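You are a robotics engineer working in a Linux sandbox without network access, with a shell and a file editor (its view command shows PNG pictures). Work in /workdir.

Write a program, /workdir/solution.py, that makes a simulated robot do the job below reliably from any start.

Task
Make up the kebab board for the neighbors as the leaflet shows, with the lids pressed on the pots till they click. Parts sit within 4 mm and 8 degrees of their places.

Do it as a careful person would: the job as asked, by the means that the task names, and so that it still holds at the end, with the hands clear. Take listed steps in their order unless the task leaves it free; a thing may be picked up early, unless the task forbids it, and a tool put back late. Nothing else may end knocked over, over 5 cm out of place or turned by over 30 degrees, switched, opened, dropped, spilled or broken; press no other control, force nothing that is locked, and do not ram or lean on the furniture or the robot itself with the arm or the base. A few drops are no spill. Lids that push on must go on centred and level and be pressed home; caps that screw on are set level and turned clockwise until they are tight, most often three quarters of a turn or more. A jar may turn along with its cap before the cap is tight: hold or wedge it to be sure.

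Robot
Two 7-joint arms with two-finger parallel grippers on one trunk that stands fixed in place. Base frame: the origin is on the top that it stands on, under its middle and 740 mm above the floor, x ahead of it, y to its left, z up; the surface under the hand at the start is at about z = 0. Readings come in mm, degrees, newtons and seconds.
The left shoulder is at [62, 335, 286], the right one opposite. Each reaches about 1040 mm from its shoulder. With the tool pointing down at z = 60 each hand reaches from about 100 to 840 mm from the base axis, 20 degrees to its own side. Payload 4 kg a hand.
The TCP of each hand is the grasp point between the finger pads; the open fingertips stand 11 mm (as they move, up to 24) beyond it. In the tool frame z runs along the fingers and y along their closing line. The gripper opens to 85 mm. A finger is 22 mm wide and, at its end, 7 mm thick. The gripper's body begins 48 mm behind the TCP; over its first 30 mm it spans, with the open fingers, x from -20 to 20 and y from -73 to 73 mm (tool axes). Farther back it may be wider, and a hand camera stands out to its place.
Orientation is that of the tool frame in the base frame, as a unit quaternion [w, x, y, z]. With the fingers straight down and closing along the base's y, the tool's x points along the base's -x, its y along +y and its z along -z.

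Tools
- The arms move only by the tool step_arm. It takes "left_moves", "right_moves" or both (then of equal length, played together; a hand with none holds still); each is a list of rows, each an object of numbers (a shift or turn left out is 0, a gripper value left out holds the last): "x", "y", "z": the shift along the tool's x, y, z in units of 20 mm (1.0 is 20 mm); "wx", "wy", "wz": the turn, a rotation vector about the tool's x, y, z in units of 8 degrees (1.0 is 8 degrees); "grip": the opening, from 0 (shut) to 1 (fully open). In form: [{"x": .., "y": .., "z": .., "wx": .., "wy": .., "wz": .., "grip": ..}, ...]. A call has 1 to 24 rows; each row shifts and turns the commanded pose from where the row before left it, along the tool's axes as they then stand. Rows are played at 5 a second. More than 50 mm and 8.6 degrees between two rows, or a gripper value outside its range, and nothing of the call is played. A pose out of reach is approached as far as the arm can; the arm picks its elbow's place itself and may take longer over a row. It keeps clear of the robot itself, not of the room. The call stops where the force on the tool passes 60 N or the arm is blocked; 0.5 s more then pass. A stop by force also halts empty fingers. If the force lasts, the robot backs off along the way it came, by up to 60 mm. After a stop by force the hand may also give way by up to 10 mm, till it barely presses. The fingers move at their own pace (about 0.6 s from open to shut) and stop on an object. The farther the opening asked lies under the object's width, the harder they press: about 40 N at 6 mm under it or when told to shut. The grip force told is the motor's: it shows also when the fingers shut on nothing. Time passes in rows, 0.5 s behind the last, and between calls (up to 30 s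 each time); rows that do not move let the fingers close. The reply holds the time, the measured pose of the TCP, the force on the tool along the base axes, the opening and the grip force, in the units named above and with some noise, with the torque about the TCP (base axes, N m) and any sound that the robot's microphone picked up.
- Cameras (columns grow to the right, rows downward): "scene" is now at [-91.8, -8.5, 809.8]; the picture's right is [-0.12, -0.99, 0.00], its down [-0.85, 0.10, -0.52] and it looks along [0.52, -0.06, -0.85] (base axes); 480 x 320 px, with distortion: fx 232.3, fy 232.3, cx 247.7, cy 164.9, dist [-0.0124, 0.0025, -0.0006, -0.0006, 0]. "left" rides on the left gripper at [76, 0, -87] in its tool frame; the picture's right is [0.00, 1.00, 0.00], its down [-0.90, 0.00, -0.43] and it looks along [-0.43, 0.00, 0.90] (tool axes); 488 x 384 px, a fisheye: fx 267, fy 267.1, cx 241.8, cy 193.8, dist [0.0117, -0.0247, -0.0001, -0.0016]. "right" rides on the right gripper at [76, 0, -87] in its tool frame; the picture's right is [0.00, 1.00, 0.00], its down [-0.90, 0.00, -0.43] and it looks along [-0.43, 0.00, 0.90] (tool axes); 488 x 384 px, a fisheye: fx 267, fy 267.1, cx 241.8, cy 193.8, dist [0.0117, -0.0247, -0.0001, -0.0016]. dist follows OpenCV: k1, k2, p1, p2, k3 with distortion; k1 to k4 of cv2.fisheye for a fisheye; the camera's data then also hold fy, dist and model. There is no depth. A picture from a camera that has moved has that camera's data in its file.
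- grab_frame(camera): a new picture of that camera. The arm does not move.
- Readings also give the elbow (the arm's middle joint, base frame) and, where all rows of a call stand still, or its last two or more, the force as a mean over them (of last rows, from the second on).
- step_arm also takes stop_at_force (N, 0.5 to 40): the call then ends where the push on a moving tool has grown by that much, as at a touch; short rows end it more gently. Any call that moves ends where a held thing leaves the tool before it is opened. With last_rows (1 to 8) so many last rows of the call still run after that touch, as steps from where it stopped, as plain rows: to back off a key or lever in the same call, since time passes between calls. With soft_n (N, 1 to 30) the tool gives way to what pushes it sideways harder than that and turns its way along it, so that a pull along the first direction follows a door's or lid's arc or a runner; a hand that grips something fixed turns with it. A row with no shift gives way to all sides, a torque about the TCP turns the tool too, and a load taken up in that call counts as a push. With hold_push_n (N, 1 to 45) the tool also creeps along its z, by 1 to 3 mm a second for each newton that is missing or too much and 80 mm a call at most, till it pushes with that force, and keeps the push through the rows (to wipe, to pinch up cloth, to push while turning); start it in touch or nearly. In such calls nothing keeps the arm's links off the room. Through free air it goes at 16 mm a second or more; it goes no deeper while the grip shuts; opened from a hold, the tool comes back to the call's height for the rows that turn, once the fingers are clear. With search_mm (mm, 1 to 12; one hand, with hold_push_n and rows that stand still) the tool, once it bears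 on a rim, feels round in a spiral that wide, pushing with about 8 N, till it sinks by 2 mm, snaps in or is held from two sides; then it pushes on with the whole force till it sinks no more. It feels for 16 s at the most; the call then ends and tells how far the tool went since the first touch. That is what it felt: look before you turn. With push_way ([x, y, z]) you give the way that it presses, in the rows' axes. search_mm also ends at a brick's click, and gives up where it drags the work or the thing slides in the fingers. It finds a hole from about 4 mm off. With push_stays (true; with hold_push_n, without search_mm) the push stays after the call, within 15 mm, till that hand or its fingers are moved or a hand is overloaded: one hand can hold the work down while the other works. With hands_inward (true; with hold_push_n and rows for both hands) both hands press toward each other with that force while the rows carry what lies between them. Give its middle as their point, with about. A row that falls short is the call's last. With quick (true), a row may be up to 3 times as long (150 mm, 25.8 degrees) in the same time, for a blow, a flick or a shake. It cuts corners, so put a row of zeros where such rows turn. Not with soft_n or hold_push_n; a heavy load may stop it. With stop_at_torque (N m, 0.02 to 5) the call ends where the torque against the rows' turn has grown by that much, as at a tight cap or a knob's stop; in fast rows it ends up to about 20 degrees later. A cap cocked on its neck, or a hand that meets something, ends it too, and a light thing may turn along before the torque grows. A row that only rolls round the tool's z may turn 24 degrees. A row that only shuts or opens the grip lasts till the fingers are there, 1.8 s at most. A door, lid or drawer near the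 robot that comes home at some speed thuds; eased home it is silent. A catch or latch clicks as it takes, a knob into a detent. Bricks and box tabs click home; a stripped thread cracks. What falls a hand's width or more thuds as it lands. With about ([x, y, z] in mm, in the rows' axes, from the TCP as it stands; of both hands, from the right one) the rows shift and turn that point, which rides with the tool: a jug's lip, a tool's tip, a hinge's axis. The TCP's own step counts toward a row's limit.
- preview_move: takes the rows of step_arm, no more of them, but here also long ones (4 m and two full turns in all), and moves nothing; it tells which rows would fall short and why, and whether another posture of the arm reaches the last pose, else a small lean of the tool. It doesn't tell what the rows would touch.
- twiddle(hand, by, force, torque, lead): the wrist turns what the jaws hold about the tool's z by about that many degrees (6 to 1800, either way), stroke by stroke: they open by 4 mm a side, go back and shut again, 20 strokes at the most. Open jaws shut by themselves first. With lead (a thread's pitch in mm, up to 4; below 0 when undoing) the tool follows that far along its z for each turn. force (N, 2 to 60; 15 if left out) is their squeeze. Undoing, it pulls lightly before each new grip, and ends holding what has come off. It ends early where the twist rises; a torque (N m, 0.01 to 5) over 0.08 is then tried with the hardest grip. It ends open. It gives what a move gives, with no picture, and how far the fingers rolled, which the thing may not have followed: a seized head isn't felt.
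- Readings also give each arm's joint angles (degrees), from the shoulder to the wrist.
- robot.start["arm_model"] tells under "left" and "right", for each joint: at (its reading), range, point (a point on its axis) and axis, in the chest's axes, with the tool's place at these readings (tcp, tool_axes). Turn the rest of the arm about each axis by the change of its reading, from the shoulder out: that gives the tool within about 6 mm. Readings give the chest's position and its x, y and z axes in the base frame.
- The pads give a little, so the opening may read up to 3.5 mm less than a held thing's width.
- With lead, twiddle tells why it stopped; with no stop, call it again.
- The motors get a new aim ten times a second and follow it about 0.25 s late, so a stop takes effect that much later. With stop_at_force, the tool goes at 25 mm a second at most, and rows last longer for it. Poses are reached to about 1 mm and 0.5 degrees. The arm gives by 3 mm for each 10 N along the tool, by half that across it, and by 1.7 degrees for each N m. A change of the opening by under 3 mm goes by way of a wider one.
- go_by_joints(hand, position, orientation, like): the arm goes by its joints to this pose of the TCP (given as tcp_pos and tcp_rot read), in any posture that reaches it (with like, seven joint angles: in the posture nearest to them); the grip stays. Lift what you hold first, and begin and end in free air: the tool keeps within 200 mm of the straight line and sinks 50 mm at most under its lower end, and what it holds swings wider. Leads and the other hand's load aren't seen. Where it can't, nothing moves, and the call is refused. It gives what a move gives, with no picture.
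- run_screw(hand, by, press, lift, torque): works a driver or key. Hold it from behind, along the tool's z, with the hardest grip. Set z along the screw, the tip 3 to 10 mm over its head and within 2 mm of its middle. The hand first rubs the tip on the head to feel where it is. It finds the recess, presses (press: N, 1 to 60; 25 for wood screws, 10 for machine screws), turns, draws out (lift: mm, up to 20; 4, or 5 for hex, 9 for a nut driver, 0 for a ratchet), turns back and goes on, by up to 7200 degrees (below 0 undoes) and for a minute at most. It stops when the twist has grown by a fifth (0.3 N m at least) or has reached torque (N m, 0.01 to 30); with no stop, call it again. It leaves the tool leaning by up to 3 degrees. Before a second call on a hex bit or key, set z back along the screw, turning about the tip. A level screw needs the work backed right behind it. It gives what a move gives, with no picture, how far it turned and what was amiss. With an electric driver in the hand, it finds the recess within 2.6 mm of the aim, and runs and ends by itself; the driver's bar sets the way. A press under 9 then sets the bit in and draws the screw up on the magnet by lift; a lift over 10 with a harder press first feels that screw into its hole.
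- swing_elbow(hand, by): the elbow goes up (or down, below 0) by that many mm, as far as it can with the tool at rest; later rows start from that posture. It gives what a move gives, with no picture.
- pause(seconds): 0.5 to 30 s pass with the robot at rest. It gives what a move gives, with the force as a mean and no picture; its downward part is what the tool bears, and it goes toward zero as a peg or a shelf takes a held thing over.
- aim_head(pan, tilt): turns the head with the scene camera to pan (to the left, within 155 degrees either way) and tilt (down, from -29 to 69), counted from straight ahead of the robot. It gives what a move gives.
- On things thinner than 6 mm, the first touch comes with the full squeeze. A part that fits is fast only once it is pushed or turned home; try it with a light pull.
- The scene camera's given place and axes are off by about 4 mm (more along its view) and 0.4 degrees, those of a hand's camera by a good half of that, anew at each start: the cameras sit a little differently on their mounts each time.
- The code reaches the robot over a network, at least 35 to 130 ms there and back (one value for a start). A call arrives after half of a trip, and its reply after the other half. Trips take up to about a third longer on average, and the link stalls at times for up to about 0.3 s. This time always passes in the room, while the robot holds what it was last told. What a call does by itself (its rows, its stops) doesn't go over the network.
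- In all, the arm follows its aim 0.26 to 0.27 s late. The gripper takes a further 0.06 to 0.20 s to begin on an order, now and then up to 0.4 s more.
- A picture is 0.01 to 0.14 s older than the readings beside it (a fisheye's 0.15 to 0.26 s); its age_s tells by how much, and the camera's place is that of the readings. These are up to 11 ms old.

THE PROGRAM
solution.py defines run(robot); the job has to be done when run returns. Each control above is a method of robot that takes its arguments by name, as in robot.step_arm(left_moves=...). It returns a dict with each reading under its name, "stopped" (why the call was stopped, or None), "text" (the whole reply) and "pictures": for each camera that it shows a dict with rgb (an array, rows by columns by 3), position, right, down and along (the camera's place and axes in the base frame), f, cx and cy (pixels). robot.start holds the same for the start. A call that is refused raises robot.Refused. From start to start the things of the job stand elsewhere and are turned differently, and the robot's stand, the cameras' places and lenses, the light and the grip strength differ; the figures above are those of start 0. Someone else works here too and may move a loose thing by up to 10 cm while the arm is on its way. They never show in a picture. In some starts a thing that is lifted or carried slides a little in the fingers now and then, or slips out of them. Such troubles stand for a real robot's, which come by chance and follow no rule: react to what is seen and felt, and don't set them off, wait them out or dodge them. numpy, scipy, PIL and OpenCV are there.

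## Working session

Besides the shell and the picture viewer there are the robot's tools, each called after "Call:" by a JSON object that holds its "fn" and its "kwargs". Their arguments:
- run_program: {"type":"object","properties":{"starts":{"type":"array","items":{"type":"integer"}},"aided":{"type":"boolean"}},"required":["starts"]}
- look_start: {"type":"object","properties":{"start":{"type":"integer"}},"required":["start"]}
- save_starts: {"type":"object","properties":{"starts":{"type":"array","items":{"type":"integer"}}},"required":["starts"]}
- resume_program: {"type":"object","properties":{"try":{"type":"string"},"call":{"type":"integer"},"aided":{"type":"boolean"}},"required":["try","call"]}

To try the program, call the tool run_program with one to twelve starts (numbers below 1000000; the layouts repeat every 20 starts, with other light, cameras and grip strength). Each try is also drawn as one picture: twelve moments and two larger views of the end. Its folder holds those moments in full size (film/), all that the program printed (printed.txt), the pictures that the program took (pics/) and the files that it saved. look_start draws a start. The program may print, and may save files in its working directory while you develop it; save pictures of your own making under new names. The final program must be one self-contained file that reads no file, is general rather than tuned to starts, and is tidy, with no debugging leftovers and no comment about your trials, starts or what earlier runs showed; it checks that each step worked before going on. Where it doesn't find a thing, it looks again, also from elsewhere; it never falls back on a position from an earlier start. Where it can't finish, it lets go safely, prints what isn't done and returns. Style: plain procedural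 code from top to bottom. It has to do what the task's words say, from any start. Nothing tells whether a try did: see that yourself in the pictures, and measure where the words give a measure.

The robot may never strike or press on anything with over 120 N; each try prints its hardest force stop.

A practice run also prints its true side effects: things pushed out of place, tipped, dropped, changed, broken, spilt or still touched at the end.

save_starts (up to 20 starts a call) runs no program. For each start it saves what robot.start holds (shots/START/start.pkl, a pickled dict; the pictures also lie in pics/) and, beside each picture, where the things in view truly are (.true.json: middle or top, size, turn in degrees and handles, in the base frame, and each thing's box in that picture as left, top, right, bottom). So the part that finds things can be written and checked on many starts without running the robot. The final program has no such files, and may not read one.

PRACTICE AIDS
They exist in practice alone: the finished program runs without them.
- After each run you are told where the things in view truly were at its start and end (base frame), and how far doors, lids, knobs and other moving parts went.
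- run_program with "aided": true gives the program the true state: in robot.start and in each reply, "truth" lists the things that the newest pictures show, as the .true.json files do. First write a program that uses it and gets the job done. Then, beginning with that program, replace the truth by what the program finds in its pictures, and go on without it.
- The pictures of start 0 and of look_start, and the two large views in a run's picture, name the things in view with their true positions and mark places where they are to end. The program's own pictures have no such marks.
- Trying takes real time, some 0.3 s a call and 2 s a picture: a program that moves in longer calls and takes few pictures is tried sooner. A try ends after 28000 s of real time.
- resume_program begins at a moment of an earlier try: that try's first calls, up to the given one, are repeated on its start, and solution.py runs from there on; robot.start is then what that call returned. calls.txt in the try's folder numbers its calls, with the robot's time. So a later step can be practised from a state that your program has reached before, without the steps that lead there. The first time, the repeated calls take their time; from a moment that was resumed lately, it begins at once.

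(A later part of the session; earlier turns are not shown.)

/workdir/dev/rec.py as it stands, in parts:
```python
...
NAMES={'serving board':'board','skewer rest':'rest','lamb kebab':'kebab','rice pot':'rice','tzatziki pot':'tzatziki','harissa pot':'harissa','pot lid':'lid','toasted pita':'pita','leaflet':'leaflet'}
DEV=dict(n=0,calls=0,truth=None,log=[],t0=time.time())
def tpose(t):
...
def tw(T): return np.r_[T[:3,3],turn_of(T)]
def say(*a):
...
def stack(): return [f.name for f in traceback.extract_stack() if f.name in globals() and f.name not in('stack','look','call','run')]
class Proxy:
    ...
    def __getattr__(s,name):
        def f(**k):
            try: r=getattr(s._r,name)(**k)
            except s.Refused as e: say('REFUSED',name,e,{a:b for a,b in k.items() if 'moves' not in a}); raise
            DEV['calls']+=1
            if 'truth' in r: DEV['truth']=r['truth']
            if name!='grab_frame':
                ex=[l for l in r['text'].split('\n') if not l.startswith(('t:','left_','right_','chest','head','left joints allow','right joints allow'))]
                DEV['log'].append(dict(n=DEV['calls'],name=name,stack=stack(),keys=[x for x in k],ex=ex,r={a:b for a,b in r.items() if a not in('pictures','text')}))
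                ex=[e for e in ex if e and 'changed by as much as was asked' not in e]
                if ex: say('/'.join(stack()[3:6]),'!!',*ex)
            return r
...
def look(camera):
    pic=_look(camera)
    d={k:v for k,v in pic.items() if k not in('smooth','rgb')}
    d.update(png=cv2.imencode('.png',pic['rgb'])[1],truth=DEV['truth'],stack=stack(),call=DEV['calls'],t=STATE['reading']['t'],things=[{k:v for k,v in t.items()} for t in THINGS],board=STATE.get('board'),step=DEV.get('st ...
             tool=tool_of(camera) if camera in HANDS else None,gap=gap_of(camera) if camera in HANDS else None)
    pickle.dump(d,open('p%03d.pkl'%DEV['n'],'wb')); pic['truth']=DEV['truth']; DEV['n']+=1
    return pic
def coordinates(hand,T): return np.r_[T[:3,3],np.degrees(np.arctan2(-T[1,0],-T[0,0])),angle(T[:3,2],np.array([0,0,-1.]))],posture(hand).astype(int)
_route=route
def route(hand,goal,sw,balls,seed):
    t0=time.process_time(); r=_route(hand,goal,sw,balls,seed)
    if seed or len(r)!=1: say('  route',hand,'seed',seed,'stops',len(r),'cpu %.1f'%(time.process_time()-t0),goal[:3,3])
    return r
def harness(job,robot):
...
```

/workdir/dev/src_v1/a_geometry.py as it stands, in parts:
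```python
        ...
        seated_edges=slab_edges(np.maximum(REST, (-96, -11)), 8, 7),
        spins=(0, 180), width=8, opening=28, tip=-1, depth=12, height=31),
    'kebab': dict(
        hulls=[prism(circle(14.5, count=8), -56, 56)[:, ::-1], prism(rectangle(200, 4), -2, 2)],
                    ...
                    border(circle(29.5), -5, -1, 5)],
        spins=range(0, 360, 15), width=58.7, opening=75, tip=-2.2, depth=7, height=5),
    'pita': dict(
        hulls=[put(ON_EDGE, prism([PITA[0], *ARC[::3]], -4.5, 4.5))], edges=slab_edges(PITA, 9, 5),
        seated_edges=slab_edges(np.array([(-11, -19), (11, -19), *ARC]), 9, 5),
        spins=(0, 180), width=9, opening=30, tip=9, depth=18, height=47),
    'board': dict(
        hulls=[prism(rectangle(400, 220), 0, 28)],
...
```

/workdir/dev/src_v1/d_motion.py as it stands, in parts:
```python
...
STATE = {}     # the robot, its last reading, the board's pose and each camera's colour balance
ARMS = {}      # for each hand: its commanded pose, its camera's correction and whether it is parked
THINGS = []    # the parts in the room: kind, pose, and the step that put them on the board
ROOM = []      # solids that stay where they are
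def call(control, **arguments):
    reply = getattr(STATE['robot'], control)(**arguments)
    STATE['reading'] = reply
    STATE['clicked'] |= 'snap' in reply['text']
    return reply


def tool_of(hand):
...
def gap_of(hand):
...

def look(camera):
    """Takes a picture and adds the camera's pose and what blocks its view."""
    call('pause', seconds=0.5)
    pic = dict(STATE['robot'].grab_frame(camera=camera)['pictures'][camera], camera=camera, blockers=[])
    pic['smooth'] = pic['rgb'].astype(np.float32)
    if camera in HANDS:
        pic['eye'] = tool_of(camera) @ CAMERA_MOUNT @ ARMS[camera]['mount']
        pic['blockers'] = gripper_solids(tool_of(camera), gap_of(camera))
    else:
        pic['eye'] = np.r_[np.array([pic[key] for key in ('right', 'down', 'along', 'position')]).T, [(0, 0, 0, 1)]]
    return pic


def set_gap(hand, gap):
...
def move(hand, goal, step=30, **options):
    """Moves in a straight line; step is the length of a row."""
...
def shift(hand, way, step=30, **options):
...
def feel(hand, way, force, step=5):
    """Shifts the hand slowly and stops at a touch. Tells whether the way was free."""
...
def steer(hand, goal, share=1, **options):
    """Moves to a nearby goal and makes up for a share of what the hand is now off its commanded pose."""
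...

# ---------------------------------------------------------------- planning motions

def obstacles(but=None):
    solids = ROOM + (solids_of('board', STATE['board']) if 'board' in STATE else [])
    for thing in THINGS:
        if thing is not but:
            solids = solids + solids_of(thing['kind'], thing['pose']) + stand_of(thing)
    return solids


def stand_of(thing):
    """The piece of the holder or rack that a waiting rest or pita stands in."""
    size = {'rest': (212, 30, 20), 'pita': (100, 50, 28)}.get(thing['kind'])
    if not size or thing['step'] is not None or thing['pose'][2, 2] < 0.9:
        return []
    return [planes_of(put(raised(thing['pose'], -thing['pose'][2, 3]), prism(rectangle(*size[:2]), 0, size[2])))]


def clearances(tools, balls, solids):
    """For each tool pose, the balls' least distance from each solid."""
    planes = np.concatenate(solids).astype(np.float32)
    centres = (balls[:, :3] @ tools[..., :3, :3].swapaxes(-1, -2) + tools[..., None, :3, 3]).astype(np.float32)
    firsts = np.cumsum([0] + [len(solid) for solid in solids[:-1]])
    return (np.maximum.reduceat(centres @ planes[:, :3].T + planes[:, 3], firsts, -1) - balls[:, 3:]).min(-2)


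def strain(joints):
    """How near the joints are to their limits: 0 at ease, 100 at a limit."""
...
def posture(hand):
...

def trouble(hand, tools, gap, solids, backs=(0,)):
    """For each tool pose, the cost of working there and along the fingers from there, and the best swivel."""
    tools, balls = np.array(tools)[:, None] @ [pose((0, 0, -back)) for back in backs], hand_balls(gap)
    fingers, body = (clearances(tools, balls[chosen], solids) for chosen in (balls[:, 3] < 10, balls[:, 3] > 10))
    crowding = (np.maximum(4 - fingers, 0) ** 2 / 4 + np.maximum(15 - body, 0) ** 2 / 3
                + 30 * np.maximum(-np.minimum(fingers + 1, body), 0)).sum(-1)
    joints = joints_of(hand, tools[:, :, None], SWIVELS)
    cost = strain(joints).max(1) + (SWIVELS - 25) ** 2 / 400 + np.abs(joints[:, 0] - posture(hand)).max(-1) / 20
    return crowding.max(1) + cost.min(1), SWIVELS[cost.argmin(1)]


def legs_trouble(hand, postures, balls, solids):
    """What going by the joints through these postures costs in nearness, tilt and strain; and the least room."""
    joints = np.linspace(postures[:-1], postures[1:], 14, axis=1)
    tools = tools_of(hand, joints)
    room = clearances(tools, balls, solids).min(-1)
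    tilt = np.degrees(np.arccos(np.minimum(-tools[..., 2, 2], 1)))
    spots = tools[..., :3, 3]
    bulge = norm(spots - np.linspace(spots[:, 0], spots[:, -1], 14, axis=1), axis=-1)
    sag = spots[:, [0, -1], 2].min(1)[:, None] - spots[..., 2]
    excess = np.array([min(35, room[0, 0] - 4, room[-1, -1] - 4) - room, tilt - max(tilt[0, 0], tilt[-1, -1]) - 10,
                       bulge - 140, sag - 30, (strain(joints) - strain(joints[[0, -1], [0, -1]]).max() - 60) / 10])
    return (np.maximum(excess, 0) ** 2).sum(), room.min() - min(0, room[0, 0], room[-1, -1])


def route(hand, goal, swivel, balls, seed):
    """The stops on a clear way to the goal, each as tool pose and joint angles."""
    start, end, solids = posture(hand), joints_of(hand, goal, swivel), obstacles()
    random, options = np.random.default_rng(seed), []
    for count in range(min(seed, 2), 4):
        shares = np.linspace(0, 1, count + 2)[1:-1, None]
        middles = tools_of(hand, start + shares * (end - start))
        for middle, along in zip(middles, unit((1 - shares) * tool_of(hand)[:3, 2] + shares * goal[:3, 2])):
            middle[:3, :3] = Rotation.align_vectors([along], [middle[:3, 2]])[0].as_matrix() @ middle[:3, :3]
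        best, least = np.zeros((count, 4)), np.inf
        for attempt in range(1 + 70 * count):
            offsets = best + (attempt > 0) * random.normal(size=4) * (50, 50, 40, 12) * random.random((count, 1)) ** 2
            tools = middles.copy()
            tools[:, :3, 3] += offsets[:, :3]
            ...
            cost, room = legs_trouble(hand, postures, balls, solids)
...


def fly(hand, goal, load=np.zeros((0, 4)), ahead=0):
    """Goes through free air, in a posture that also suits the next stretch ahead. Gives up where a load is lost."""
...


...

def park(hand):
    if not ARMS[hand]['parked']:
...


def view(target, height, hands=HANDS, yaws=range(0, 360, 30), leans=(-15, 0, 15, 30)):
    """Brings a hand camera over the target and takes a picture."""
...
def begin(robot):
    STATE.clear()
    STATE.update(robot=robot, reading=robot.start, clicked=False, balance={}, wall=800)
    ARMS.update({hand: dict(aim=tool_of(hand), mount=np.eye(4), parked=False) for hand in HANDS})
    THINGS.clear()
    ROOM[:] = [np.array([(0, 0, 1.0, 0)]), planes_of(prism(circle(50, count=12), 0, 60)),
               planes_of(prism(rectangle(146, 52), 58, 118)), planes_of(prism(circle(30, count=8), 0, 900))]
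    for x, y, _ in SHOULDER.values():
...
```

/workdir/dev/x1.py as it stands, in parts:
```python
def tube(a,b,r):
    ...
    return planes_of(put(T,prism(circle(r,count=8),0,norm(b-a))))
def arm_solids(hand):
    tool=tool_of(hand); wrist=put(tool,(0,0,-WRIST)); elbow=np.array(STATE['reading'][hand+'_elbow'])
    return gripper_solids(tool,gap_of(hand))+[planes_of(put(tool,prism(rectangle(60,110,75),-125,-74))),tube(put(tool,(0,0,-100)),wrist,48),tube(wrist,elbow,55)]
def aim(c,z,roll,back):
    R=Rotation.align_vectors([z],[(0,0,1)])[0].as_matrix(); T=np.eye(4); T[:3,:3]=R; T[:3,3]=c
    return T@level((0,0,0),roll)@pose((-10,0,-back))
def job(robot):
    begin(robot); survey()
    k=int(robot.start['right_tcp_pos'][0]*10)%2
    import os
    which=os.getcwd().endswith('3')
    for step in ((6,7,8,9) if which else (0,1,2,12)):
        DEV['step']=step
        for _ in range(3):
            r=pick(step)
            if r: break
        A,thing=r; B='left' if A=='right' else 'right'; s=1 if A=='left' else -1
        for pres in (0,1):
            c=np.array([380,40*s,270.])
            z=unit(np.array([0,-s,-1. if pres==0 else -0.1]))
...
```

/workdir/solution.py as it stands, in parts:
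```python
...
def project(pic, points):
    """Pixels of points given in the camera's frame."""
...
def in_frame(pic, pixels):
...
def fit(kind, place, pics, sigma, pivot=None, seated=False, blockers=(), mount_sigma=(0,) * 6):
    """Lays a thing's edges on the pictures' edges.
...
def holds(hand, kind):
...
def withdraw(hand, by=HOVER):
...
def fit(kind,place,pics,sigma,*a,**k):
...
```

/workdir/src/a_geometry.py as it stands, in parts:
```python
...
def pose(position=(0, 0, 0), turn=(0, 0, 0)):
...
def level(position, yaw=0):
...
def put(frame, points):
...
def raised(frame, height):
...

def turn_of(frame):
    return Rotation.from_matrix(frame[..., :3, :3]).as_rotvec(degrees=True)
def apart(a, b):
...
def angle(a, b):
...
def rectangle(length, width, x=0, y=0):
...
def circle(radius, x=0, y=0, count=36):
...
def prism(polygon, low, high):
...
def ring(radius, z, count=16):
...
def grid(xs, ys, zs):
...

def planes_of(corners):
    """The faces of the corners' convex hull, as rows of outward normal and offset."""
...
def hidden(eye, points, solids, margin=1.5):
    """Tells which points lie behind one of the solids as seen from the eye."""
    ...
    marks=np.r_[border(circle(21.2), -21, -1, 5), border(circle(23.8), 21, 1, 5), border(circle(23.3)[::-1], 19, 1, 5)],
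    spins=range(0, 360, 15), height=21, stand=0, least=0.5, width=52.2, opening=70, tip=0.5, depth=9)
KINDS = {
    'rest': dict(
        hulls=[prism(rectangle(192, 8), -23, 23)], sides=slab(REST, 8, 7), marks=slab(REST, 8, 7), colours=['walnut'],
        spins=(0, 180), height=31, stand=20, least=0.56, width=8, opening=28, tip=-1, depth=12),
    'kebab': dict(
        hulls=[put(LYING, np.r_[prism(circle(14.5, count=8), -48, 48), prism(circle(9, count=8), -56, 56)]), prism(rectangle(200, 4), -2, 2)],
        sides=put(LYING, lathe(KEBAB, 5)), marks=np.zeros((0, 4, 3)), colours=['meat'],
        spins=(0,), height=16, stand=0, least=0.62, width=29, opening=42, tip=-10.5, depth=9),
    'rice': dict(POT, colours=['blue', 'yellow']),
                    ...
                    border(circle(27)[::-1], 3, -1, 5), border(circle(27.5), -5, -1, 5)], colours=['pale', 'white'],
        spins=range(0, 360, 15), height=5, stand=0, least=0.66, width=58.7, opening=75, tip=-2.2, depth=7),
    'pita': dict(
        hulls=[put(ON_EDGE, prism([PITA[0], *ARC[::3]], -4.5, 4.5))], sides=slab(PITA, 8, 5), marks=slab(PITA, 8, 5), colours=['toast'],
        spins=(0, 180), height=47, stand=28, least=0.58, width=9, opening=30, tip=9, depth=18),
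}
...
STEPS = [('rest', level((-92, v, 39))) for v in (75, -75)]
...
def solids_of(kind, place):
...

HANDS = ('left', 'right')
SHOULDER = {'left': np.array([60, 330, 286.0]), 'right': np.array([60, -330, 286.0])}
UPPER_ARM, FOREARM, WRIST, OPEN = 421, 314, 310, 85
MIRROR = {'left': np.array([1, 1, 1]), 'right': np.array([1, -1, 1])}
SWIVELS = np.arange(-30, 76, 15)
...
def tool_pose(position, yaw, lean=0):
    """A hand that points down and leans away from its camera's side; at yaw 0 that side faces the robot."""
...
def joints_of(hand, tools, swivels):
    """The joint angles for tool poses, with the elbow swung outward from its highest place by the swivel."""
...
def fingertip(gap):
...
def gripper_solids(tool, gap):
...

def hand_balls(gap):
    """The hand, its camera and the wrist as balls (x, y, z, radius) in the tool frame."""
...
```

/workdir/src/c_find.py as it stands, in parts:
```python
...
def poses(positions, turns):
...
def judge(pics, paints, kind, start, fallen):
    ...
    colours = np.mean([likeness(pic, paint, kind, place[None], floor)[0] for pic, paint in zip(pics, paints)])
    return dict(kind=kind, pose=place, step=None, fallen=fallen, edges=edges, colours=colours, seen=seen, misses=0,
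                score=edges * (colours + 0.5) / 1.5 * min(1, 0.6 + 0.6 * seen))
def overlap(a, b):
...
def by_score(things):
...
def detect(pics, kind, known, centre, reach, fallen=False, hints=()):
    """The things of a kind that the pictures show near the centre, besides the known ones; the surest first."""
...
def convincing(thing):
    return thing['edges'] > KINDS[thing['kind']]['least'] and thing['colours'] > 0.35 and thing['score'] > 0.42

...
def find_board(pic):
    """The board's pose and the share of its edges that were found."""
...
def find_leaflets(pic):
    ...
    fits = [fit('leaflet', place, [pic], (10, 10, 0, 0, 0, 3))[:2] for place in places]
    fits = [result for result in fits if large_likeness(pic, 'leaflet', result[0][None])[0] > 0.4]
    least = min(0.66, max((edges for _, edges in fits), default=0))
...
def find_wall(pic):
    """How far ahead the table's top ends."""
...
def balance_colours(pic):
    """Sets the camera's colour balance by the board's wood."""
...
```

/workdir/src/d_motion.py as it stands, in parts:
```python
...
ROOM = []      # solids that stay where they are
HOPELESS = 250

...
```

```bash
cd /workdir && python3 - <<'E'
s=open('src/a_geometry.py').read()
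s=s.replace('''def turn_of(frame):''','''def behind(tool, length):
    return tool @ pose((0, 0, -length))


def turn_of(frame):''')
s=s.replace('''def planes_of(corners):''','''def tube(a, b, radius):
    frame = pose(a, Rotation.align_vectors([b - a], [(0, 0, 1)])[0].as_rotvec(degrees=True))
    return put(frame, prism(circle(radius, count=8), 0, norm(b - a)))


def planes_of(corners):''')
# pinches
s=s.replace("spins=range(0, 360, 15), height=21, stand=0, least=0.5, width=52.2, opening=70, tip=0.5, depth=9)",
 "spins=range(0, 360, 15), height=21, stand=0, least=0.5, width=52.2, opening=70, tip=0.5, depth=9,\n    pinches=[((0, 0, 0), across, 49) for across in ring(1, 0, 24)[:12]])")
s=s.replace("width=8, opening=28, tip=-1, depth=12),","width=8, opening=28, tip=-1, depth=12,\n        pinches=[((x, 0, z), across, width) for x in (-52, 52) for z, across, width in ((0, (0, 0, 1), 46), (0, (0, 1, 0), 8))]),")
s=s.replace("width=29, opening=42, tip=-10.5, depth=9),","width=29, opening=42, tip=-10.5, depth=16, pinches=[]),")
s=s.replace("width=58.7, opening=75, tip=-2.2, depth=7),","width=58.7, opening=75, tip=-2.2, depth=7,\n        pinches=[((0, 0, 0), across, 58.7) for across in ring(1, 0, 24)[:12]]),")
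s=s.replace("width=9, opening=30, tip=9, depth=18),","width=9, opening=30, tip=9, depth=18,\n        pinches=[((-11.7 * side, 0, 7), (0.837 * side, 0, -0.547), 68) for side in (1, -1)] + [((0, 0, -8), (0, 1, 0), 9)]),")
s=s.replace('''def hand_balls(gap):''','''def hand_solids(tool, gap):
    """The gripper with its camera and the wrist."""
    blocks = prism(rectangle(60, 110, 75), -125, -74), prism(circle(50, count=8), -WRIST, -100)
    return gripper_solids(tool, gap) + [planes_of(put(tool, block)) for block in blocks]


def hand_balls(gap):''')
s=s.replace("HANDS = ('left', 'right')\n","HANDS = ('left', 'right')\nOTHER = {'left': 'right', 'right': 'left'}\n")
open('src/a_geometry.py','w').write(s)

s=open('src/d_motion.py').read()
s=s.replace("its camera's correction and whether it is parked","its camera's correction, its load and whether it is parked")
s=s.replace("HOPELESS = 250","MISSES = []    # the tool poses at which a grip came to nothing\nHOPELESS = 250")
s=s.replace("""        pic['blockers'] = gripper_solids(tool_of(camera), gap_of(camera))
""","""        pic['blockers'] = gripper_solids(tool_of(camera), gap_of(camera)) + STATE['leaflets']
        if not ARMS[OTHER[camera]]['parked']:
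            pic['blockers'] += gripper_solids(tool_of(OTHER[camera]), gap_of(OTHER[camera]))
""")
s=s.replace("""        pic['eye'] = np.r_[np.array([pic[key] for key in ('right', 'down', 'along', 'position')]).T, [(0, 0, 0, 1)]]
""","""        axes = np.array([pic[key] for key in ('right', 'down', 'along', 'position')]).T
        pic['eye'] = np.r_[axes, [(0, 0, 0, 1)]] @ STATE['scene_mount']
""")
s=s.replace('''def look(camera):''','''def holds(hand):
    load = ARMS[hand]['load']
    return load is not None and gap_of(hand) > 0.6 * load['width']


def look(camera):''')
s=s.replace('''# ---------------------------------------------------------------- planning motions
''','''def withdraw(hand, by):
    move(hand, behind(ARMS[hand]['aim'], by))


# ---------------------------------------------------------------- planning motions
''')
s=s.replace("solids = ROOM + (solids_of('board', STATE['board']) if 'board' in STATE else [])","solids = ROOM + STATE['leaflets'] + (solids_of('board', STATE['board']) if 'board' in STATE else [])")
s=s.replace("or thing['pose'][2, 2] < 0.9:","or thing['fallen']:")
s=s.replace('''def clearances(''','''def arm_solids(hand):
    """The hand with its load, and the forearm."""
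    tool, load = tool_of(hand), ARMS[hand]['load']
    forearm = planes_of(tube(put(tool, (0, 0, -WRIST)), STATE['reading'][hand + '_elbow'], 55))
    return hand_solids(tool, gap_of(hand)) + [forearm] + (solids_of(load['kind'], tool @ load['in_hand']) if load else [])


def load_balls(hand):
    """What the hand holds, as balls in the tool frame."""
    load = ARMS[hand]['load']
    if not load:
        return np.zeros((0, 4))
    corners = np.concatenate(KINDS[load['kind']]['hulls'])
    low, high = corners.min(0), corners.max(0)
    points = grid(np.linspace(low[0], high[0], 7), (low[1], high[1]), (low[2], high[2]))
    return np.c_[put(load['in_hand'], points), np.full(len(points), 5)]


def clearances(''')
a=s.index("def trouble("); b=s.index("def legs_trouble")
s=s[:a]+'''def crowding(tools, gap, solids, backs=(0,)):
    """For each tool pose, what the nearness of the solids costs there and farther back along the fingers."""
    tools, balls = np.array(tools)[:, None] @ [pose((0, 0, -back)) for back in backs], hand_balls(gap)
    fingers, body = (clearances(tools, balls[chosen], solids) for chosen in (balls[:, 3] < 10, balls[:, 3] > 10))
    return (np.maximum(4 - fingers, 0) ** 2 / 4 + np.maximum(15 - body, 0) ** 2 / 3
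            + 30 * np.maximum(-np.minimum(fingers + 1, body), 0)).sum(-1).max(1)


def awkwardness(hand, tools, backs=(0,)):
    """For each tool pose and swivel, what the arm's posture costs there and farther back along the fingers."""
    tools = np.array(tools)[:, None] @ [pose((0, 0, -back)) for back in backs]
    joints = joints_of(hand, tools[:, :, None], SWIVELS)
    return strain(joints).max(1) + (SWIVELS - 25) ** 2 / 400 + np.abs(joints[:, 0] - posture(hand)).max(-1) / 20


def trouble(hand, tools, gap, solids, backs=(0,)):
    return crowding(tools, gap, solids, backs) + awkwardness(hand, tools, backs).min(1)


'''+s[b:]
s=s.replace("def route(hand, goal, swivel, balls, seed):","def route(hand, goal, swivel, seed):")
s=s.replace("""    start, end, solids = posture(hand), joints_of(hand, goal, swivel), obstacles()
""","""    start, end = posture(hand), joints_of(hand, goal, swivel)
    balls, solids = np.r_[hand_balls(gap_of(hand)), load_balls(hand)], obstacles() + arm_solids(OTHER[hand])
""")
a=s.index("def fly("); b=s.index("def park(")
s=s[:a]+'''def fly(hand, goal, ahead=0):
    """Goes through free air, in a posture that also suits the next stretch ahead. Gives up where a load is lost."""
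    for seed in range(5):
        swivel = SWIVELS[awkwardness(hand, [goal], (0, -ahead))[0].argmin()]
        for tool, joints in route(hand, goal, swivel, seed):
            if ARMS[hand]['load'] and not holds(hand):
                return
            x, y, z, w = Rotation.from_matrix(tool[:3, :3]).as_quat().tolist()
            try:
                stopped = call('go_by_joints', hand=hand, position=tool[:3, 3].tolist(), orientation=[w, x, y, z],
                               like=joints.tolist())['stopped']
            except STATE['robot'].Refused:
                break
            ARMS[hand].update(aim=tool_of(hand) if stopped else tool, parked=False)
            if stopped:
                call('pause', seconds=0.5)
                break
            if tool is goal:
                return
    raise RuntimeError('the %s hand found no clear way' % hand)


def travel(hand, goal, ahead=0):
    """Flies to the goal with the other hand out of the way."""
    park(OTHER[hand])
    fly(hand, goal, ahead)


def easiest(hands, tools):
    """The hand and the pose, among the given ones, that are easiest to get to."""
    options = []
    for hand in hands:
        cost = trouble(hand, tools, OPEN, obstacles()) + 40 * (1 - np.array(tools)[:, 2, 2] ** 2)
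        options.append((cost.min() + 25 * ARMS[hand]['parked'], hand, tools[cost.argmin()]))
    cost, hand, tool = min(options, key=lambda option: option[0])
    if cost > HOPELESS:
        raise RuntimeError('no hand can get there')
    return hand, tool


'''+s[b:]
s=s.replace("balance={}, wall=800)","balance={}, wall=800, leaflets=[], scene_mount=np.eye(4))")
s=s.replace("mount=np.eye(4), parked=False) for hand","mount=np.eye(4), load=None, parked=False) for hand")
s=s.replace("    THINGS.clear()\n","    THINGS.clear()\n    MISSES.clear()\n")
s=s.replace("    STATE['clicked'] |= 'snap' in reply['text']\n","    STATE['clicked'] |= 'snap' in reply['text']\n")
open('src/d_motion.py','w').write(s)
s=open('src/c_find.py').read()
s=s.replace("seen=seen, misses=0,","seen=seen,")
s=s.replace("and thing['colours'] > 0.35 and thing['score'] > 0.42","and thing['colours'] > 0.35 and thing['seen'] > 0.5 and thing['score'] > 0.42")
s=s.replace("[0]) > 0.4]","[0]) > 0.35]").replace("result[0][None])[0] > 0.4]","result[0][None])[0] > 0.35]")
open('src/c_find.py','w').write(s)
E
cat > src/e_job.py <<'E'


# ---------------------------------------------------------------- keeping track of the room

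HOVER = 110
PARTS = list(dict.fromkeys(kind for kind, _ in STEPS))
SURVEY = [(540, 380), (330, 400), (170, 280), (170, -280), (200, -500), (350, -400), (540, -400), (200, 500)]


def waiting(kind):
    return [thing for thing in THINGS if thing['kind'] == kind and thing['step'] is None]


def placed(step):
    return next((thing for thing in THINGS if thing['step'] == step), None)


def missing(kind):
    """How many things of a kind are still needed and not yet found."""
    return sum(other == kind for other, _ in STEPS) - sum(thing['kind'] == kind for thing in THINGS)


def forget(thing):
    THINGS[:] = [other for other in THINGS if other is not thing]


def covers(but=None):
    """What can hide a thing from a camera."""
    return [solid for thing in THINGS if thing is not but for solid in solids_of(thing['kind'], thing['pose'])]


def in_view(pic, thing):
    corners = put(thing['pose'], KINDS[thing['kind']]['hulls'][0])
    eye = pic['eye'][:3, 3]
    return (in_frame(pic, project(pic, put(inv(pic['eye']), corners))).all()
            and norm(thing['pose'][:2, 3] - eye[:2]) < 0.8 * eye[2]
            and hidden(eye, corners, pic['blockers'] + covers(thing)).mean() < 0.3)


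def scan(pic, kinds):
    """Brings the list of the things that wait in their usual attitude up to date with a picture."""
    eye, old, known, found = pic['eye'][:3, 3], [], [dict(kind='board', pose=STATE['board'])], []
    for thing in THINGS:
        (old if thing['step'] is None and not thing['fallen'] else known).append(thing)
    for kind in kinds:
        hints = [thing['pose'] for thing in old if thing['kind'] == kind]
        found += detect([pic], kind, known + [thing for thing in old if thing['kind'] not in kinds], eye, 1.1 * eye[2], hints=hints)
    for thing in by_score(filter(convincing, found)):
        rivals = [other for other in old if overlap(thing, other)]
        if not any(overlap(thing, other) for other in known) and (in_view(pic, dict(thing)) or True):
            known.append(thing)
    for thing in old:
        if not any(overlap(thing, other) for other in known) and not (thing['kind'] in kinds and in_view(pic, thing)):
            known.append(thing)
    THINGS[:] = known[1:]


def set_board(place):
    for thing in THINGS:
        if thing['step'] is not None:
            thing['pose'] = place @ inv(STATE['board']) @ thing['pose']
    STATE['board'] = place


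def locate_board():
    """Finds the board with the scene camera, and gives the picture."""
    for hand in HANDS:
        park(hand)
    for tilt in (60, 66, 52):
        call('aim_head', pan=0, tilt=tilt)
        pic = look('scene')
        board, edges = find_board(pic)
        if edges > 0.6:
            set_board(board)
            return pic
    raise RuntimeError('the board was not found')


def calibrate(hand):
    """Looks at the board from four sides to find its pose and how the camera sits on its mount."""
    middle, pics = put(STATE['board'], (0, 0, 28)), []
    x, y, _ = middle - SHOULDER[hand]
    for turn, height in ((60, 200), (150, 150), (215, 190), (300, 130))[::1 if hand == 'left' else -1]:
        pics.append(view(middle, height, [hand], [np.degrees(np.arctan2(y, x)) + turn], [0]))
    board = fit('board', STATE['board'], pics[:1], (8, 8, 0, 0, 0, 2))[0]
    board, edges, _, mount = fit('board', board, pics, (3, 3, 0, 0, 0, 1), mount_sigma=(2, 2, 2, 0.4, 0.4, 0.4))
    if edges < 0.6:
        raise RuntimeError('the board does not look as expected')
    STATE['board'], ARMS[hand]['mount'] = board, mount
    balance_colours(pics[1])


def note_leaflets(pic):
    STATE['wall'] = find_wall(pic)
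    STATE['leaflets'] = [solid for place in find_leaflets(pic) for solid in solids_of('leaflet', place)]


def survey():
    """Finds the board, the wall and the leaflets, calibrates the cameras on the board, and looks for the parts."""
    pic = locate_board()
    balance_colours(pic)
    note_leaflets(pic)
    for hand in HANDS[::-1]:
        calibrate(hand)
    STATE['scene_mount'] = fit('board', STATE['board'], [pic], (0,) * 6, mount_sigma=(4, 4, 6, 0.5, 0.5, 0.4))[3]
    note_leaflets(dict(pic, eye=pic['eye'] @ STATE['scene_mount']))
    ROOM.extend([np.array([(-1.0, 0, 0, STATE['wall'])]), planes_of(prism(rectangle(110, 3000, STATE['wall']), 200, 240))])
    for x, y in SURVEY:
        kinds = [kind for kind in PARTS if missing(kind) > 0]
        for pic in glance((x, y + STATE['board'][1, 3], 20), 220) if kinds else []:
            scan(pic, kinds)


def glance(target, height, **options):
    """A list with one picture of the target, or with none where no hand gets there."""
    try:
        return [view(target, height, **options)]
    except RuntimeError:
        return []


def all_round(spot):
    """Pictures of a spot from three sides, other ones each time."""
    STATE['side'] = (STATE.get('side', -50) + 50) % 120
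    target, pics = (spot[0], spot[1], max(spot[2], 20)), []
    for side in (0, 120, 240):
        yaws = STATE['side'] + side + np.arange(-40, 41, 20)
        pics += glance(target, 120, yaws=yaws, leans=[20]) or glance(target, 170, yaws=yaws, leans=(10, 0, -10))
    return pics


def identify(kind, spot, pics):
    """Notes the thing of this kind that the pictures show near the spot, in whatever attitude."""
    usual, fallen = (detect(pics, kind, THINGS, spot, 70, fallen) if pics else [] for fallen in (False, True))
    for thing in sorted(usual + fallen, key=lambda thing: 0.03 * thing['fallen'] - thing['score']):
        if thing['edges'] > 0.52 and thing['colours'] > 0.45 and not any(apart(thing['pose'], other['pose']) < 9 for other in THINGS):
            THINGS.append(dict(thing, pose=nearest_spin(kind, thing['pose'], thing['pose']), pics=pics))
            return


def search(kind, near):
    """Looks for one more thing of a kind, in any attitude: first near a spot, then all over the table."""
    count, near = missing(kind), np.array([min(near[0], STATE['wall'] - 130), near[1], 20])
    spots = sorted(grid((130, 330, 530), range(-700, 701, 200), [20]), key=lambda spot: norm(spot - near))
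    for spot in [near, *spots]:
        for pic in glance(spot, 220):
            for guess in detect([pic], kind, THINGS, spot, 250, True):
                if missing(kind) > min(count - 1, 0) and guess['score'] > 0.4:
                    identify(kind, guess['pose'][:3, 3], all_round(guess['pose'][:3, 3]))
            if missing(kind) >= count:
                scan(pic, [kind])
        if missing(kind) < count:
            return


# ---------------------------------------------------------------- choosing a grip

def spins_of(kind):
    return np.array([level((0, 0, 0), spin) for spin in sorted({0, 180, *KINDS[kind]['spins']})])


def nearest_spin(kind, place, like):
    """Of the poses in which a thing looks the same, the one that is turned most like another."""
    spins = KINDS[kind]['spins']
    if kind == 'kebab':
        return place @ pose(turn=(np.degrees(np.arctan2(-place[2, 1], place[2, 2])), 0, 0))
    if len(spins) > 2:
        across = inv(place)[:3, :3] @ like[:3, 0]
        spins = [np.degrees(np.arctan2(across[1], across[0]))]
    return max((place @ level((0, 0, 0), spin) for spin in spins), key=lambda option: option[:3, 0] @ like[:3, 0])


def seat_of(step):
    kind, place = STEPS[step]
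    if kind == 'lid':
        return raised(placed(step - 3)['pose'], 19)
    return STATE['board'] @ place


def grips_of(kind):
    """The tool poses, in a thing's frame, in which it can be set into its seat, each with what its slant costs."""
    spec = KINDS[kind]
    slants = [(lean, 0) for lean in (0, 10, -10, 20, -20, 30, -30, 40, -40)]
    slants += [(0, roll) for roll in (8, -8, 16, -16) if kind == 'kebab']
    for lean, roll in slants:
        slope, rise = np.sin(np.radians(lean)), 27 * abs(np.sin(np.radians(roll)))
        grip = pose(turn=(roll, 0, 0)) @ tool_pose((16 * slope, 0, spec['tip'] + 11 * abs(slope) + rise), 0, lean)
        yield behind(grip, fingertip(spec['width'])), (lean ** 2 + 8 * roll ** 2) / 12


def pinches_of(thing):
    """The tool poses, in a thing's frame, that hold it from above as it lies, each with its width and its cost."""
    for middle, across, width in KINDS[thing['kind']]['pinches']:
        for side in (1, -1):
            frame = pose(middle, Rotation.align_vectors([side * np.array(across)], [(0, 1, 0)])[0].as_rotvec(degrees=True))
            down = -(thing['pose'] @ frame)[2, :3]
            for lean in range(-45, 46, 15):
                tool = frame @ pose(turn=(0, np.degrees(np.arctan2(down[0], down[2])) + lean, 0))
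                slant = angle(tool[:3, 2], -thing['pose'][2, :3])
                for past in (2.5, 9) if slant < 65 else ():
                    yield behind(tool, fingertip(width) - past), width, slant ** 2 / 60 + 20 - 2 * past


def reluctance(tools):
    """What it costs to try again where a grip came to nothing."""
    return sum(60 * (norm((tools - miss)[:, :3] * (40, 40, 40, 1), axis=(1, 2)) < 20) for miss in MISSES)


def seat_trouble(hand, step, grip, solids):
    """What it costs to set a thing into its seat, for each of the grip's spins."""
    kind = STEPS[step][0]
    costs = trouble(hand, seat_of(step) @ spins_of(kind) @ grip, KINDS[kind]['opening'], solids, (0, 40, HOVER))
    return costs if kind == 'kebab' else costs.min()


def plan(thing, step):
    """The cheapest way for one hand to hold a thing both where it is and at its seat."""
    kind, options = thing['kind'], []
    spec, solids, spins = KINDS[kind], obstacles(thing), spins_of(kind)
    for hand in HANDS:
        for grip, slant in grips_of(kind):
            if options and slant >= min(option['cost'] for option in options):
                continue
            tools = thing['pose'] @ spins @ grip
            cost = trouble(hand, tools, spec['opening'], solids, (0, 40, HOVER)) + reluctance(tools)
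            cost += seat_trouble(hand, step, grip, solids) + slant + 25 * ARMS[hand]['parked']
            options.append(dict(cost=cost.min(), hand=hand, grip=spins[cost.argmin()] @ grip, width=spec['width'], opening=spec['opening']))
    return min(options, key=lambda option: option['cost'])


def plan_relay(thing, step):
    """The cheapest way for one hand to lift a thing as it lies, so that the other can take it over."""
    solids, pinches, options = obstacles(thing), [], []
    for grip, width, slant in pinches_of(thing):
        tool = (thing['pose'] @ grip)[None]
        for opening in {min(width + room, OPEN) for room in (12, 20)}:
            cost = crowding(tool, opening, solids + solids_of(thing['kind'], thing['pose']), (0, 20, 40, HOVER))
            cost += crowding(tool, width, solids) + reluctance(tool) + slant + width + 20 - opening
            pinches += [dict(cost=cost[0] + awkwardness(hand, tool, (0, HOVER)).min(), hand=hand, grip=grip, width=width, opening=opening)
                        for hand in HANDS if cost[0] < 2 * HOPELESS]
    for pinch in sorted(pinches, key=lambda pinch: pinch['cost'])[:12]:
        if not options or pinch['cost'] + 40 < min(option['cost'] for option in options):
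            relay = plan_meeting(pinch, step, solids)
            options.append(dict(pinch, relay=relay, cost=pinch['cost'] + relay['cost']))
    return min(options, key=lambda option: option['cost'], default=dict(cost=np.inf))


def plan_meeting(pinch, step, solids):
    """Where and how the other hand takes over a thing that is held in this pinch."""
    kind, giver, taker = STEPS[step][0], pinch['hand'], OTHER[pinch['hand']]
    spec, grips, options = KINDS[kind], [], []
    for grip, slant in grips_of(kind):
        costs = crowding(spins_of(kind) @ grip, spec['opening'], hand_solids(pinch['grip'], pinch['opening']), (0, 40, HOVER))
        grips += zip(costs + slant + seat_trouble(taker, step, grip, solids), spins_of(kind) @ grip)
    places = poses(np.repeat([(330, 0, 250), (400, 0, 220)], 500, 0), Rotation.random(1000, 0))
    giving = awkwardness(giver, places @ pinch['grip'], (0, 80)).min(1)
    places = places[np.argsort(giving)[:150]]
    giving = trouble(giver, places @ pinch['grip'], OPEN, solids, (0, 80))
    for cost, grip in sorted(grips, key=lambda option: option[0])[:4]:
        wrists = (places @ (behind(pinch['grip'], WRIST) - behind(grip, WRIST)))[:, 1, 3] * MIRROR[giver][1]
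        costs = cost + (giving + trouble(taker, places @ grip, OPEN, solids, (0, HOVER))) / 2 + np.maximum(300 - wrists, 0) ** 2 / 100
        options.append(dict(cost=costs.min(), hand=taker, grip=grip, width=spec['width'], opening=spec['opening'],
                            place=places[costs.argmin()]))
    return min(options, key=lambda option: option['cost'])


def choose(step):
    """The waiting thing that is best taken for this step, a fallen one first, and the way to take it."""
    options = []
    for thing in waiting(STEPS[step][0]):
        way = plan(thing, step)
        if thing['fallen'] and way['cost'] > 150:
            way = min(way, plan_relay(thing, step), key=lambda option: option['cost'] + 100 * ('relay' in option))
        options.append((way['cost'] - 50 * thing['score'] - 300 * thing['fallen'], thing, way))
    return min(options, key=lambda option: option[0])[1:]


# ---------------------------------------------------------------- picking up

def refit(thing, pic):
    """Corrects a thing's pose by one more picture. Tells whether it shows there as expected."""
    kind = thing['kind']
    if thing['fallen']:
        place = fit(kind, thing['pose'], thing['pics'] + [pic], (2, 2, 2, 4, 3, 3))[0]
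        edges = fit(kind, place, [pic], (0.3,) * 6)[1]
    else:
        place, edges, _, _ = fit(kind, thing['pose'], [pic], (0.3 if kind == 'pita' else 3, 3, 0.7, 0, 0, 2), floor=KINDS[kind]['stand'] - 1)
    if edges < 0.42 or apart(place, thing['pose']) > 10:
        return False
    thing['pose'] = nearest_spin(kind, place, thing['pose'])
    return True


def grasp(thing, way):
    """From above a thing, looks closer and shuts the fingers on it. Tells whether they hold it."""
    hand, grip, start = way['hand'], way['grip'], ARMS[way['hand']]['aim']
    set_gap(hand, way['opening'])
    if move(hand, behind(thing['pose'] @ grip, 40), 12, stop_at_force=8) and refit(thing, look(hand)):
        goal = thing['pose'] @ grip
        steer(hand, behind(goal, 36))
        feel(hand, goal[:3, 3] - tool_of(hand)[:3, 3], 6)
        if apart(goal, tool_of(hand)) < 4:
            set_gap(hand, 0)
        if -5 < gap_of(hand) - way['width'] < 3:
            in_hand = pose((inv(tool_of(hand)) @ goal)[:3, 3] * (1, 0, 1)) @ inv(grip)
            ARMS[hand]['load'] = dict(thing, in_hand=in_hand, width=gap_of(hand))
            return True
        set_gap(hand, way['opening'])
    MISSES.append(thing['pose'] @ grip)
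    withdraw(hand, apart(start, tool_of(hand)))
    set_gap(hand, OPEN)
    return False


def pick(step):
    """Tries to pick up a thing for this step. Gives the hand that holds it, or None."""
    kind = STEPS[step][0]
    thing, way = choose(step)
    hand, expected = way['hand'], thing['pose']
    STATE['last_seen'] = expected[:3, 3]
    MISSES.append(expected @ way['grip'])
    if way['cost'] > 4 * HOPELESS:
        forget(thing)
        raise RuntimeError('no hand can grip the %s' % kind)
    travel(hand, behind(expected @ way['grip'], HOVER), HOVER)
    MISSES.pop()
    pic = look(hand)
    if thing['fallen']:
        seen = refit(thing, pic)
    else:
        scan(pic, [other for other in PARTS if waiting(other) or missing(other) > 0])
        thing = min(waiting(kind), key=lambda other: apart(other['pose'], expected), default=thing)
        seen = apart(thing['pose'], expected) < 25 and any(thing is other for other in THINGS)
        if not seen and missing(kind) <= 0:
            return None
        thing['pose'] = nearest_spin(kind, thing['pose'], expected)
        if seen and norm(turn_of(inv(expected) @ thing['pose'])) > 12:
            return None
    if not seen or not grasp(thing, way):
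        if seen or thing['fallen']:
            pics = all_round(expected[:3, 3])
            forget(thing)
            identify(kind, expected[:3, 3], pics)
        else:
            search(kind, expected[:3, 3])
        return None
    ROOM.extend(stand_of(thing))
    forget(thing)
    shift(hand, (0, 0, 30), 8)
    move(hand, raised(behind(ARMS[hand]['aim'], 70), 70 * (1 + tool_of(hand)[2, 2])))
    return hand_over(hand, way) if 'relay' in way and holds(hand) else hand


def hand_over(giver, way):
    """Passes the giver's load to the other hand. Gives the hand that has it afterwards, or None."""
    relay, taker, load = way['relay'], OTHER[giver], ARMS[giver]['load']
    fly(giver, relay['place'] @ way['grip'])
    for _ in range(3):
        if not holds(giver):
            return None
        thing = dict(load, pose=tool_of(giver) @ load['in_hand'])
        fly(taker, behind(thing['pose'] @ relay['grip'], HOVER), HOVER)
        thing['pics'] = [look(giver), look(taker)]
        starts = [tool_of(giver) @ pose((0, 0, slide)) @ load['in_hand'] for slide in (0, 6, 12)]
        fits = [fit(load['kind'], start, thing['pics'], (3, 1.5, 3, 3, 4, 3), pivot=tool_of(giver)) for start in starts]
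        thing['pose'] = nearest_spin(load['kind'], max(fits, key=lambda result: result[1])[0], thing['pose'])
        if holds(giver) and grasp(thing, relay):
            ARMS[taker]['load']['pose'] = level((*load['pose'][:2, 3], 50))
            release(giver, way['opening'], 80)
            park(giver)
            return taker
    return None


def release(hand, opening, by=HOVER):
    set_gap(hand, opening)
    ARMS[hand]['load'] = None
    withdraw(hand, by)
    set_gap(hand, OPEN)


# ---------------------------------------------------------------- setting down

def measure(hand, step):
    """Looks at how the load sits in the fingers and where its seat is. Tells whether the board is as expected."""
    load, pic, tool = ARMS[hand]['load'], look(hand), tool_of(hand)
    kind, place = load['kind'], tool @ load['in_hand']
    if kind not in ('kebab', 'pita'):
        pivot = level(tool[:3, 3], np.degrees(np.arctan2(-tool[0, 1], tool[1, 1])))
        fits = [fit(kind, raised(place, -slide), [pic], (1, 0.3, 3, 0.3, 2.5, 0.3), pivot) for slide in (0, 8, 16)]
        found, edges, _, _ = fits[np.argmax([result[1] - 0.02 * index for index, result in enumerate(fits)])]
        if edges > 0.45:
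            place, load['in_hand'] = found, inv(tool) @ found
    held = solids_of(kind, place)
    board, edges, seen, _ = fit('board', STATE['board'], [pic], (2, 2, 0, 0, 0, 0.5), blockers=covers() + held)
    if edges > 0.55:
        set_board(board)
    if kind == 'lid':
        pot = placed(step - 3)
        found, pot_edges, _, _ = fit(pot['kind'], pot['pose'], [pic], (1, 1, 0, 0, 0, 0), floor=28, blockers=held)
        if pot_edges > 0.45:
            pot['pose'] = found
    return edges > 0.5 or seen < 0.15


def lower(hand, step, seat, aside):
    """Lowers the load toward its seat till it touches. Gives how far above its place it came to rest."""
    kind = STEPS[step][0]
    for index, height in enumerate(KINDS[kind]['depth'] + np.array([9, 6, 4, 2])):
        if index == 1 and holds(hand):
            measure(hand, step)
        goal = nearest_spin(kind, seat_of(step), seat) @ pose((0, aside, 0)) @ inv(ARMS[hand]['load']['in_hand'])
        if not holds(hand) or not steer(hand, raised(goal, height), 1 if index < 2 else 0.7, stop_at_force=4):
            break
    else:
        feel(hand, (0, 0, goal[2, 3] - tool_of(hand)[2, 3] - 5), 4, 3)
    return tool_of(hand)[2, 3] - goal[2, 3]


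def deliver(hand, step):
    """Tries to set the hand's load into its seat. Tells whether it was let go there."""
    load, spec = ARMS[hand]['load'], KINDS[STEPS[step][0]]
    STATE['clicked'] = False
    for attempt, aside in enumerate((0, 0, 1.5, -1.5, 0)):
        seats = np.array([seat_of(step) @ level((0, 0, 0), spin) for spin in spec['spins']])
        seat = seats[trouble(hand, seats @ inv(load['in_hand']), spec['opening'], obstacles(), (0, 40, HOVER)).argmin()]
        travel(hand, raised(seat @ inv(load['in_hand']), 80), 80)
        if holds(hand) and not measure(hand, step):
            locate_board()
            continue
        early = lower(hand, step, seat, aside) if holds(hand) else np.inf
        if not holds(hand):
            return False
        if load['kind'] == 'lid' and early < 12:
            call('step_arm', **{hand + '_moves': [{}] * 8}, hold_push_n=18)
            ARMS[hand]['aim'] = tool_of(hand)
        if STATE['clicked'] if load['kind'] == 'lid' else early < (spec['depth'] - 4 if attempt < 4 else 30):
            release(hand, spec['opening'])
            THINGS.append(dict(load, pose=nearest_spin(load['kind'], seat_of(step), seat), step=step, fallen=False))
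            return True
        shift(hand, (0, 0, max(80 - early, 0)), 12)
    return False


def let_go(hand):
    """Sets what the hand still holds down where it came from, and opens the fingers."""
    load = ARMS[hand]['load']
    if load and holds(hand):
        try:
            travel(hand, raised(load['pose'] @ inv(load['in_hand']), 60), 60)
        except RuntimeError:
            print('The %s is set down where the hand is.' % load['kind'])
        if holds(hand):
            feel(hand, (0, 0, -tool_of(hand)[2, 3]), 4)
    if load:
        STATE['last_seen'] = tool_of(hand)[:3, 3]
        release(hand, min(load['width'] + 20, OPEN), 80 * holds(hand))
    return load


# ---------------------------------------------------------------- checking the work

def sits(step, pics):
    """Tells whether the pictures show this step's thing in its place."""
    thing = placed(step)
    kind = thing['kind']
    seat = nearest_spin(kind, STATE['board'] @ STEPS[step][1], thing['pose'])
    sigma = (2, 2, 2, 2 * (kind != 'kebab'), 2, 2)
    place, edges, _, _ = fit(kind, seat, pics, sigma, floor=28, blockers=covers(thing))
    off = turn_of(inv(seat) @ nearest_spin(kind, place, seat))
    if edges < 0.48 or apart(place, seat) > 3.5 or norm(off) > 6:
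        return False
    thing['pose'] = level((*place[:2, 3], seat[2, 3]), turn_of(seat)[2])
    return True


def verify(step, pics):
    """Checks a step, if need be from all sides. A thing that is off its place counts as waiting again."""
    if sits(step, pics):
        return
    spot = placed(step)['pose'][:3, 3]
    pics = all_round(spot)
    if not sits(step, pics):
        forget(placed(step))
        STATE['last_seen'] = spot
        identify(STEPS[step][0], spot, pics)


def review():
    """Looks over the finished board once more."""
    pics = [pic for u in (-110, 110) for pic in all_round(put(STATE['board'], (u, 0, 70)))]
    for step, (kind, _) in enumerate(STEPS):
        if placed(step) and kind in ('rest', 'kebab', 'lid', 'pita'):
            verify(step, pics)


# ---------------------------------------------------------------- the job

def do_step(step):
    kind = STEPS[step][0]
    for _ in range(14):
        if not waiting(kind):
            search(kind, STATE['last_seen'])
        if not waiting(kind):
            raise RuntimeError('no %s was found' % kind)
        try:
            hand = pick(step)
            if hand and holds(hand) and deliver(hand, step):
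                verify(step, [look(hand)])
        except RuntimeError as problem:
            print('Trying again:', problem)
        if placed(step):
            return
        if any([let_go(hand) for hand in HANDS]):
            search(kind, STATE['last_seen'])
    raise RuntimeError('the %s could not be set in its place' % kind)


def job(robot):
    begin(robot)
    try:
        survey()
        STATE['last_seen'] = STATE['board'][:3, 3]
        for _ in range(2):
            steps = [step for step in range(len(STEPS)) if not placed(step)]
            for step in steps:
                do_step(step)
            if steps:
                review()
    except (RuntimeError, robot.Refused) as problem:
        print('Stopped:', problem)
    for hand in HANDS:
        try:
            let_go(hand)
            park(hand)
        except (RuntimeError, robot.Refused) as problem:
            print('The %s hand stays where it is: %s' % (hand, problem))
    undone = ['%s (step %d)' % (kind, step + 1) for step, (kind, _) in enumerate(STEPS) if not placed(step)]
    print('Not done: ' + ', '.join(undone) if undone else 'The kebab board is made up.')
E
python3 - <<'E'
s=open('/workdir/src/e_job.py').read()
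s=s.replace("""        rivals = [other for other in old if overlap(thing, other)]
        if not any(overlap(thing, other) for other in known) and (in_view(pic, dict(thing)) or True):
""","""        if not any(overlap(thing, other) for other in known):
""")
open('/workdir/src/e_job.py','w').write(s)
E
cat > dev/log.py <<'E'
def wrap(name,before=None,after=None):
    f=globals()[name]
    def g(*a,**k):
        if before: before(*a,**k)
        r=f(*a,**k)
        if after: after(r,*a,**k)
        return r
    globals()[name]=g
def att(P): return '%s t%.0f y%.0f'%(P[:3,3].round(),angle(P[:3,2],np.array([0,0,1.])),np.degrees(np.arctan2(P[1,0],P[0,0])))
def tell(t): return '%s%s %s e%.2f c%.2f'%(t['kind'],'(F)' if t['fallen'] else '',att(t['pose']),t['edges'],t['colours'])
def after_fit(r,kind,place,pics,*a,**k):
    st=[x for x in stack() if x not in('fit','after_fit')]
    if st and st[-1] in('refit','measure','sits','calibrate','hand_over'):
        ts=[t for t in (pics[-1].get('truth') or []) if NAMES.get(t['name'])==kind]; x=''
        if ts:
            t=min(ts,key=lambda t:apart(tpose(t),r[0])); x='err %s tilt %.0f/%d'%(r[0][:3,3]-tpose(t)[:3,3],angle(r[0][:3,2],np.array([0,0,1.])),t['tilt'])
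        say('  fit',st[-1],kind,'n%d q %.2f v %.2f'%(len(pics),*r[1:3]),'moved',tw(inv(place)@r[0]),x)
wrap('fit',None,after_fit)
wrap('do_step',lambda s:(DEV.update(step=s),say('STEP',s,STEPS[s][0])))
wrap('pick',None,lambda r,s:say(' pick ->',r and (r,'gap',gap_of(r),*coordinates(r,tool_of(r)))))
wrap('grasp',None,lambda r,t,w:say('  grasp ->',r,'gap',gap_of(w['hand'])))
wrap('deliver',None,lambda r,h,s:say(' deliver ->',r,'gap',gap_of(h),*coordinates(h,tool_of(h))))
wrap('lower',None,lambda r,h,s,_,a:say('  lower early %.1f'%r,'aside',a,'gap',gap_of(h),'F',STATE['reading'][h+'_ft_force']))
wrap('choose',None,lambda r,s:say('  choose',tell(r[0]),'cost %.0f'%r[1]['cost'],r[1]['hand'],'lean %.0f'%angle((r[0]['pose']@r[1]['grip'])[:3,2],np.array([0,0,-1.])),'w',r[1]['width'],'RELAY %.0f'%r[1]['relay']['cost'] if 'relay' in r[1] else ''))
wrap('feel',None,lambda r,h,w,*a,**k:'lower' in stack() or say('  feel free' if r else '  feel touch',np.array(w,float),'at',tool_of(h)[:3,3],'F',STATE['reading'][h+'_ft_force']))
wrap('search',lambda k,n:say(' SEARCH',k,n),lambda r,k,n:say(' search done; missing',missing(k)))
wrap('identify',None,lambda r,k,s,p:say('  IDENTIFY',k,s,len(p),'->',[tell(t) for t in waiting(k) if t.get('pics') is p]))
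wrap('detect',None,lambda r,p,k,*a,**kw:stack()[-2 if stack()[-1]=='detect' else -1] in('search','identify') and say('    detect',len(p),[tell(t) for t in r[:3]]))
wrap('scan',None,lambda r,p,k:say('  scan missing',{x:missing(x) for x in PARTS if missing(x)}))
wrap('survey',None,lambda r:say('SURVEY',*['\n    '+tell(t) for t in THINGS]))
wrap('sits',None,lambda r,s,p:r or say('  NOT SITTING',s))
wrap('let_go',lambda h:ARMS[h]['load'] and say(' LET GO' if holds(h) else ' LOST',h,ARMS[h]['load']['kind'],tool_of(h)[:3,3]))
wrap('hand_over',lambda g,w:say(' HAND OVER',g),lambda r,g,w:say(' handed ->',r))
wrap('locate_board',lambda:say(' locate board'))
def run(robot): harness(job,robot)
E
python3 - <<'E'
s=open('/workdir/dev/rec.py').read()
s=s.replace("def route(hand,goal,sw,balls,seed):","def route(hand,goal,sw,seed):").replace("_route(hand,goal,sw,balls,seed)","_route(hand,goal,sw,seed)")
s=s.replace("if seed or len(r)!=1:","if seed or len(r)!=1 and len(r)!=2:")
s=s.replace("things=[{k:v for k,v in t.items()} for t in THINGS]","things=[{k:v for k,v in t.items() if k!='pics'} for t in THINGS]")
s=s.replace("held=DEV.get('held') and dict(DEV['held'])","held={h:ARMS[h]['load'] and {k:v for k,v in ARMS[h]['load'].items() if k!='pics'} for h in HANDS},wall=STATE['wall'],leaflets=STATE['leaflets']")
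s=s.replace("if ex: say('/'.join(stack()[3:6]),'!!',*ex)","if ex: say('/'.join(stack()[3:7]),'!!',*ex)")
open('/workdir/dev/rec.py','w').write(s)
E
dev/build.sh dev/rec.py dev/log.py; python3 -m pyflakes solution.py 2>/dev/null | head
```

```text
1609 solution.py
```

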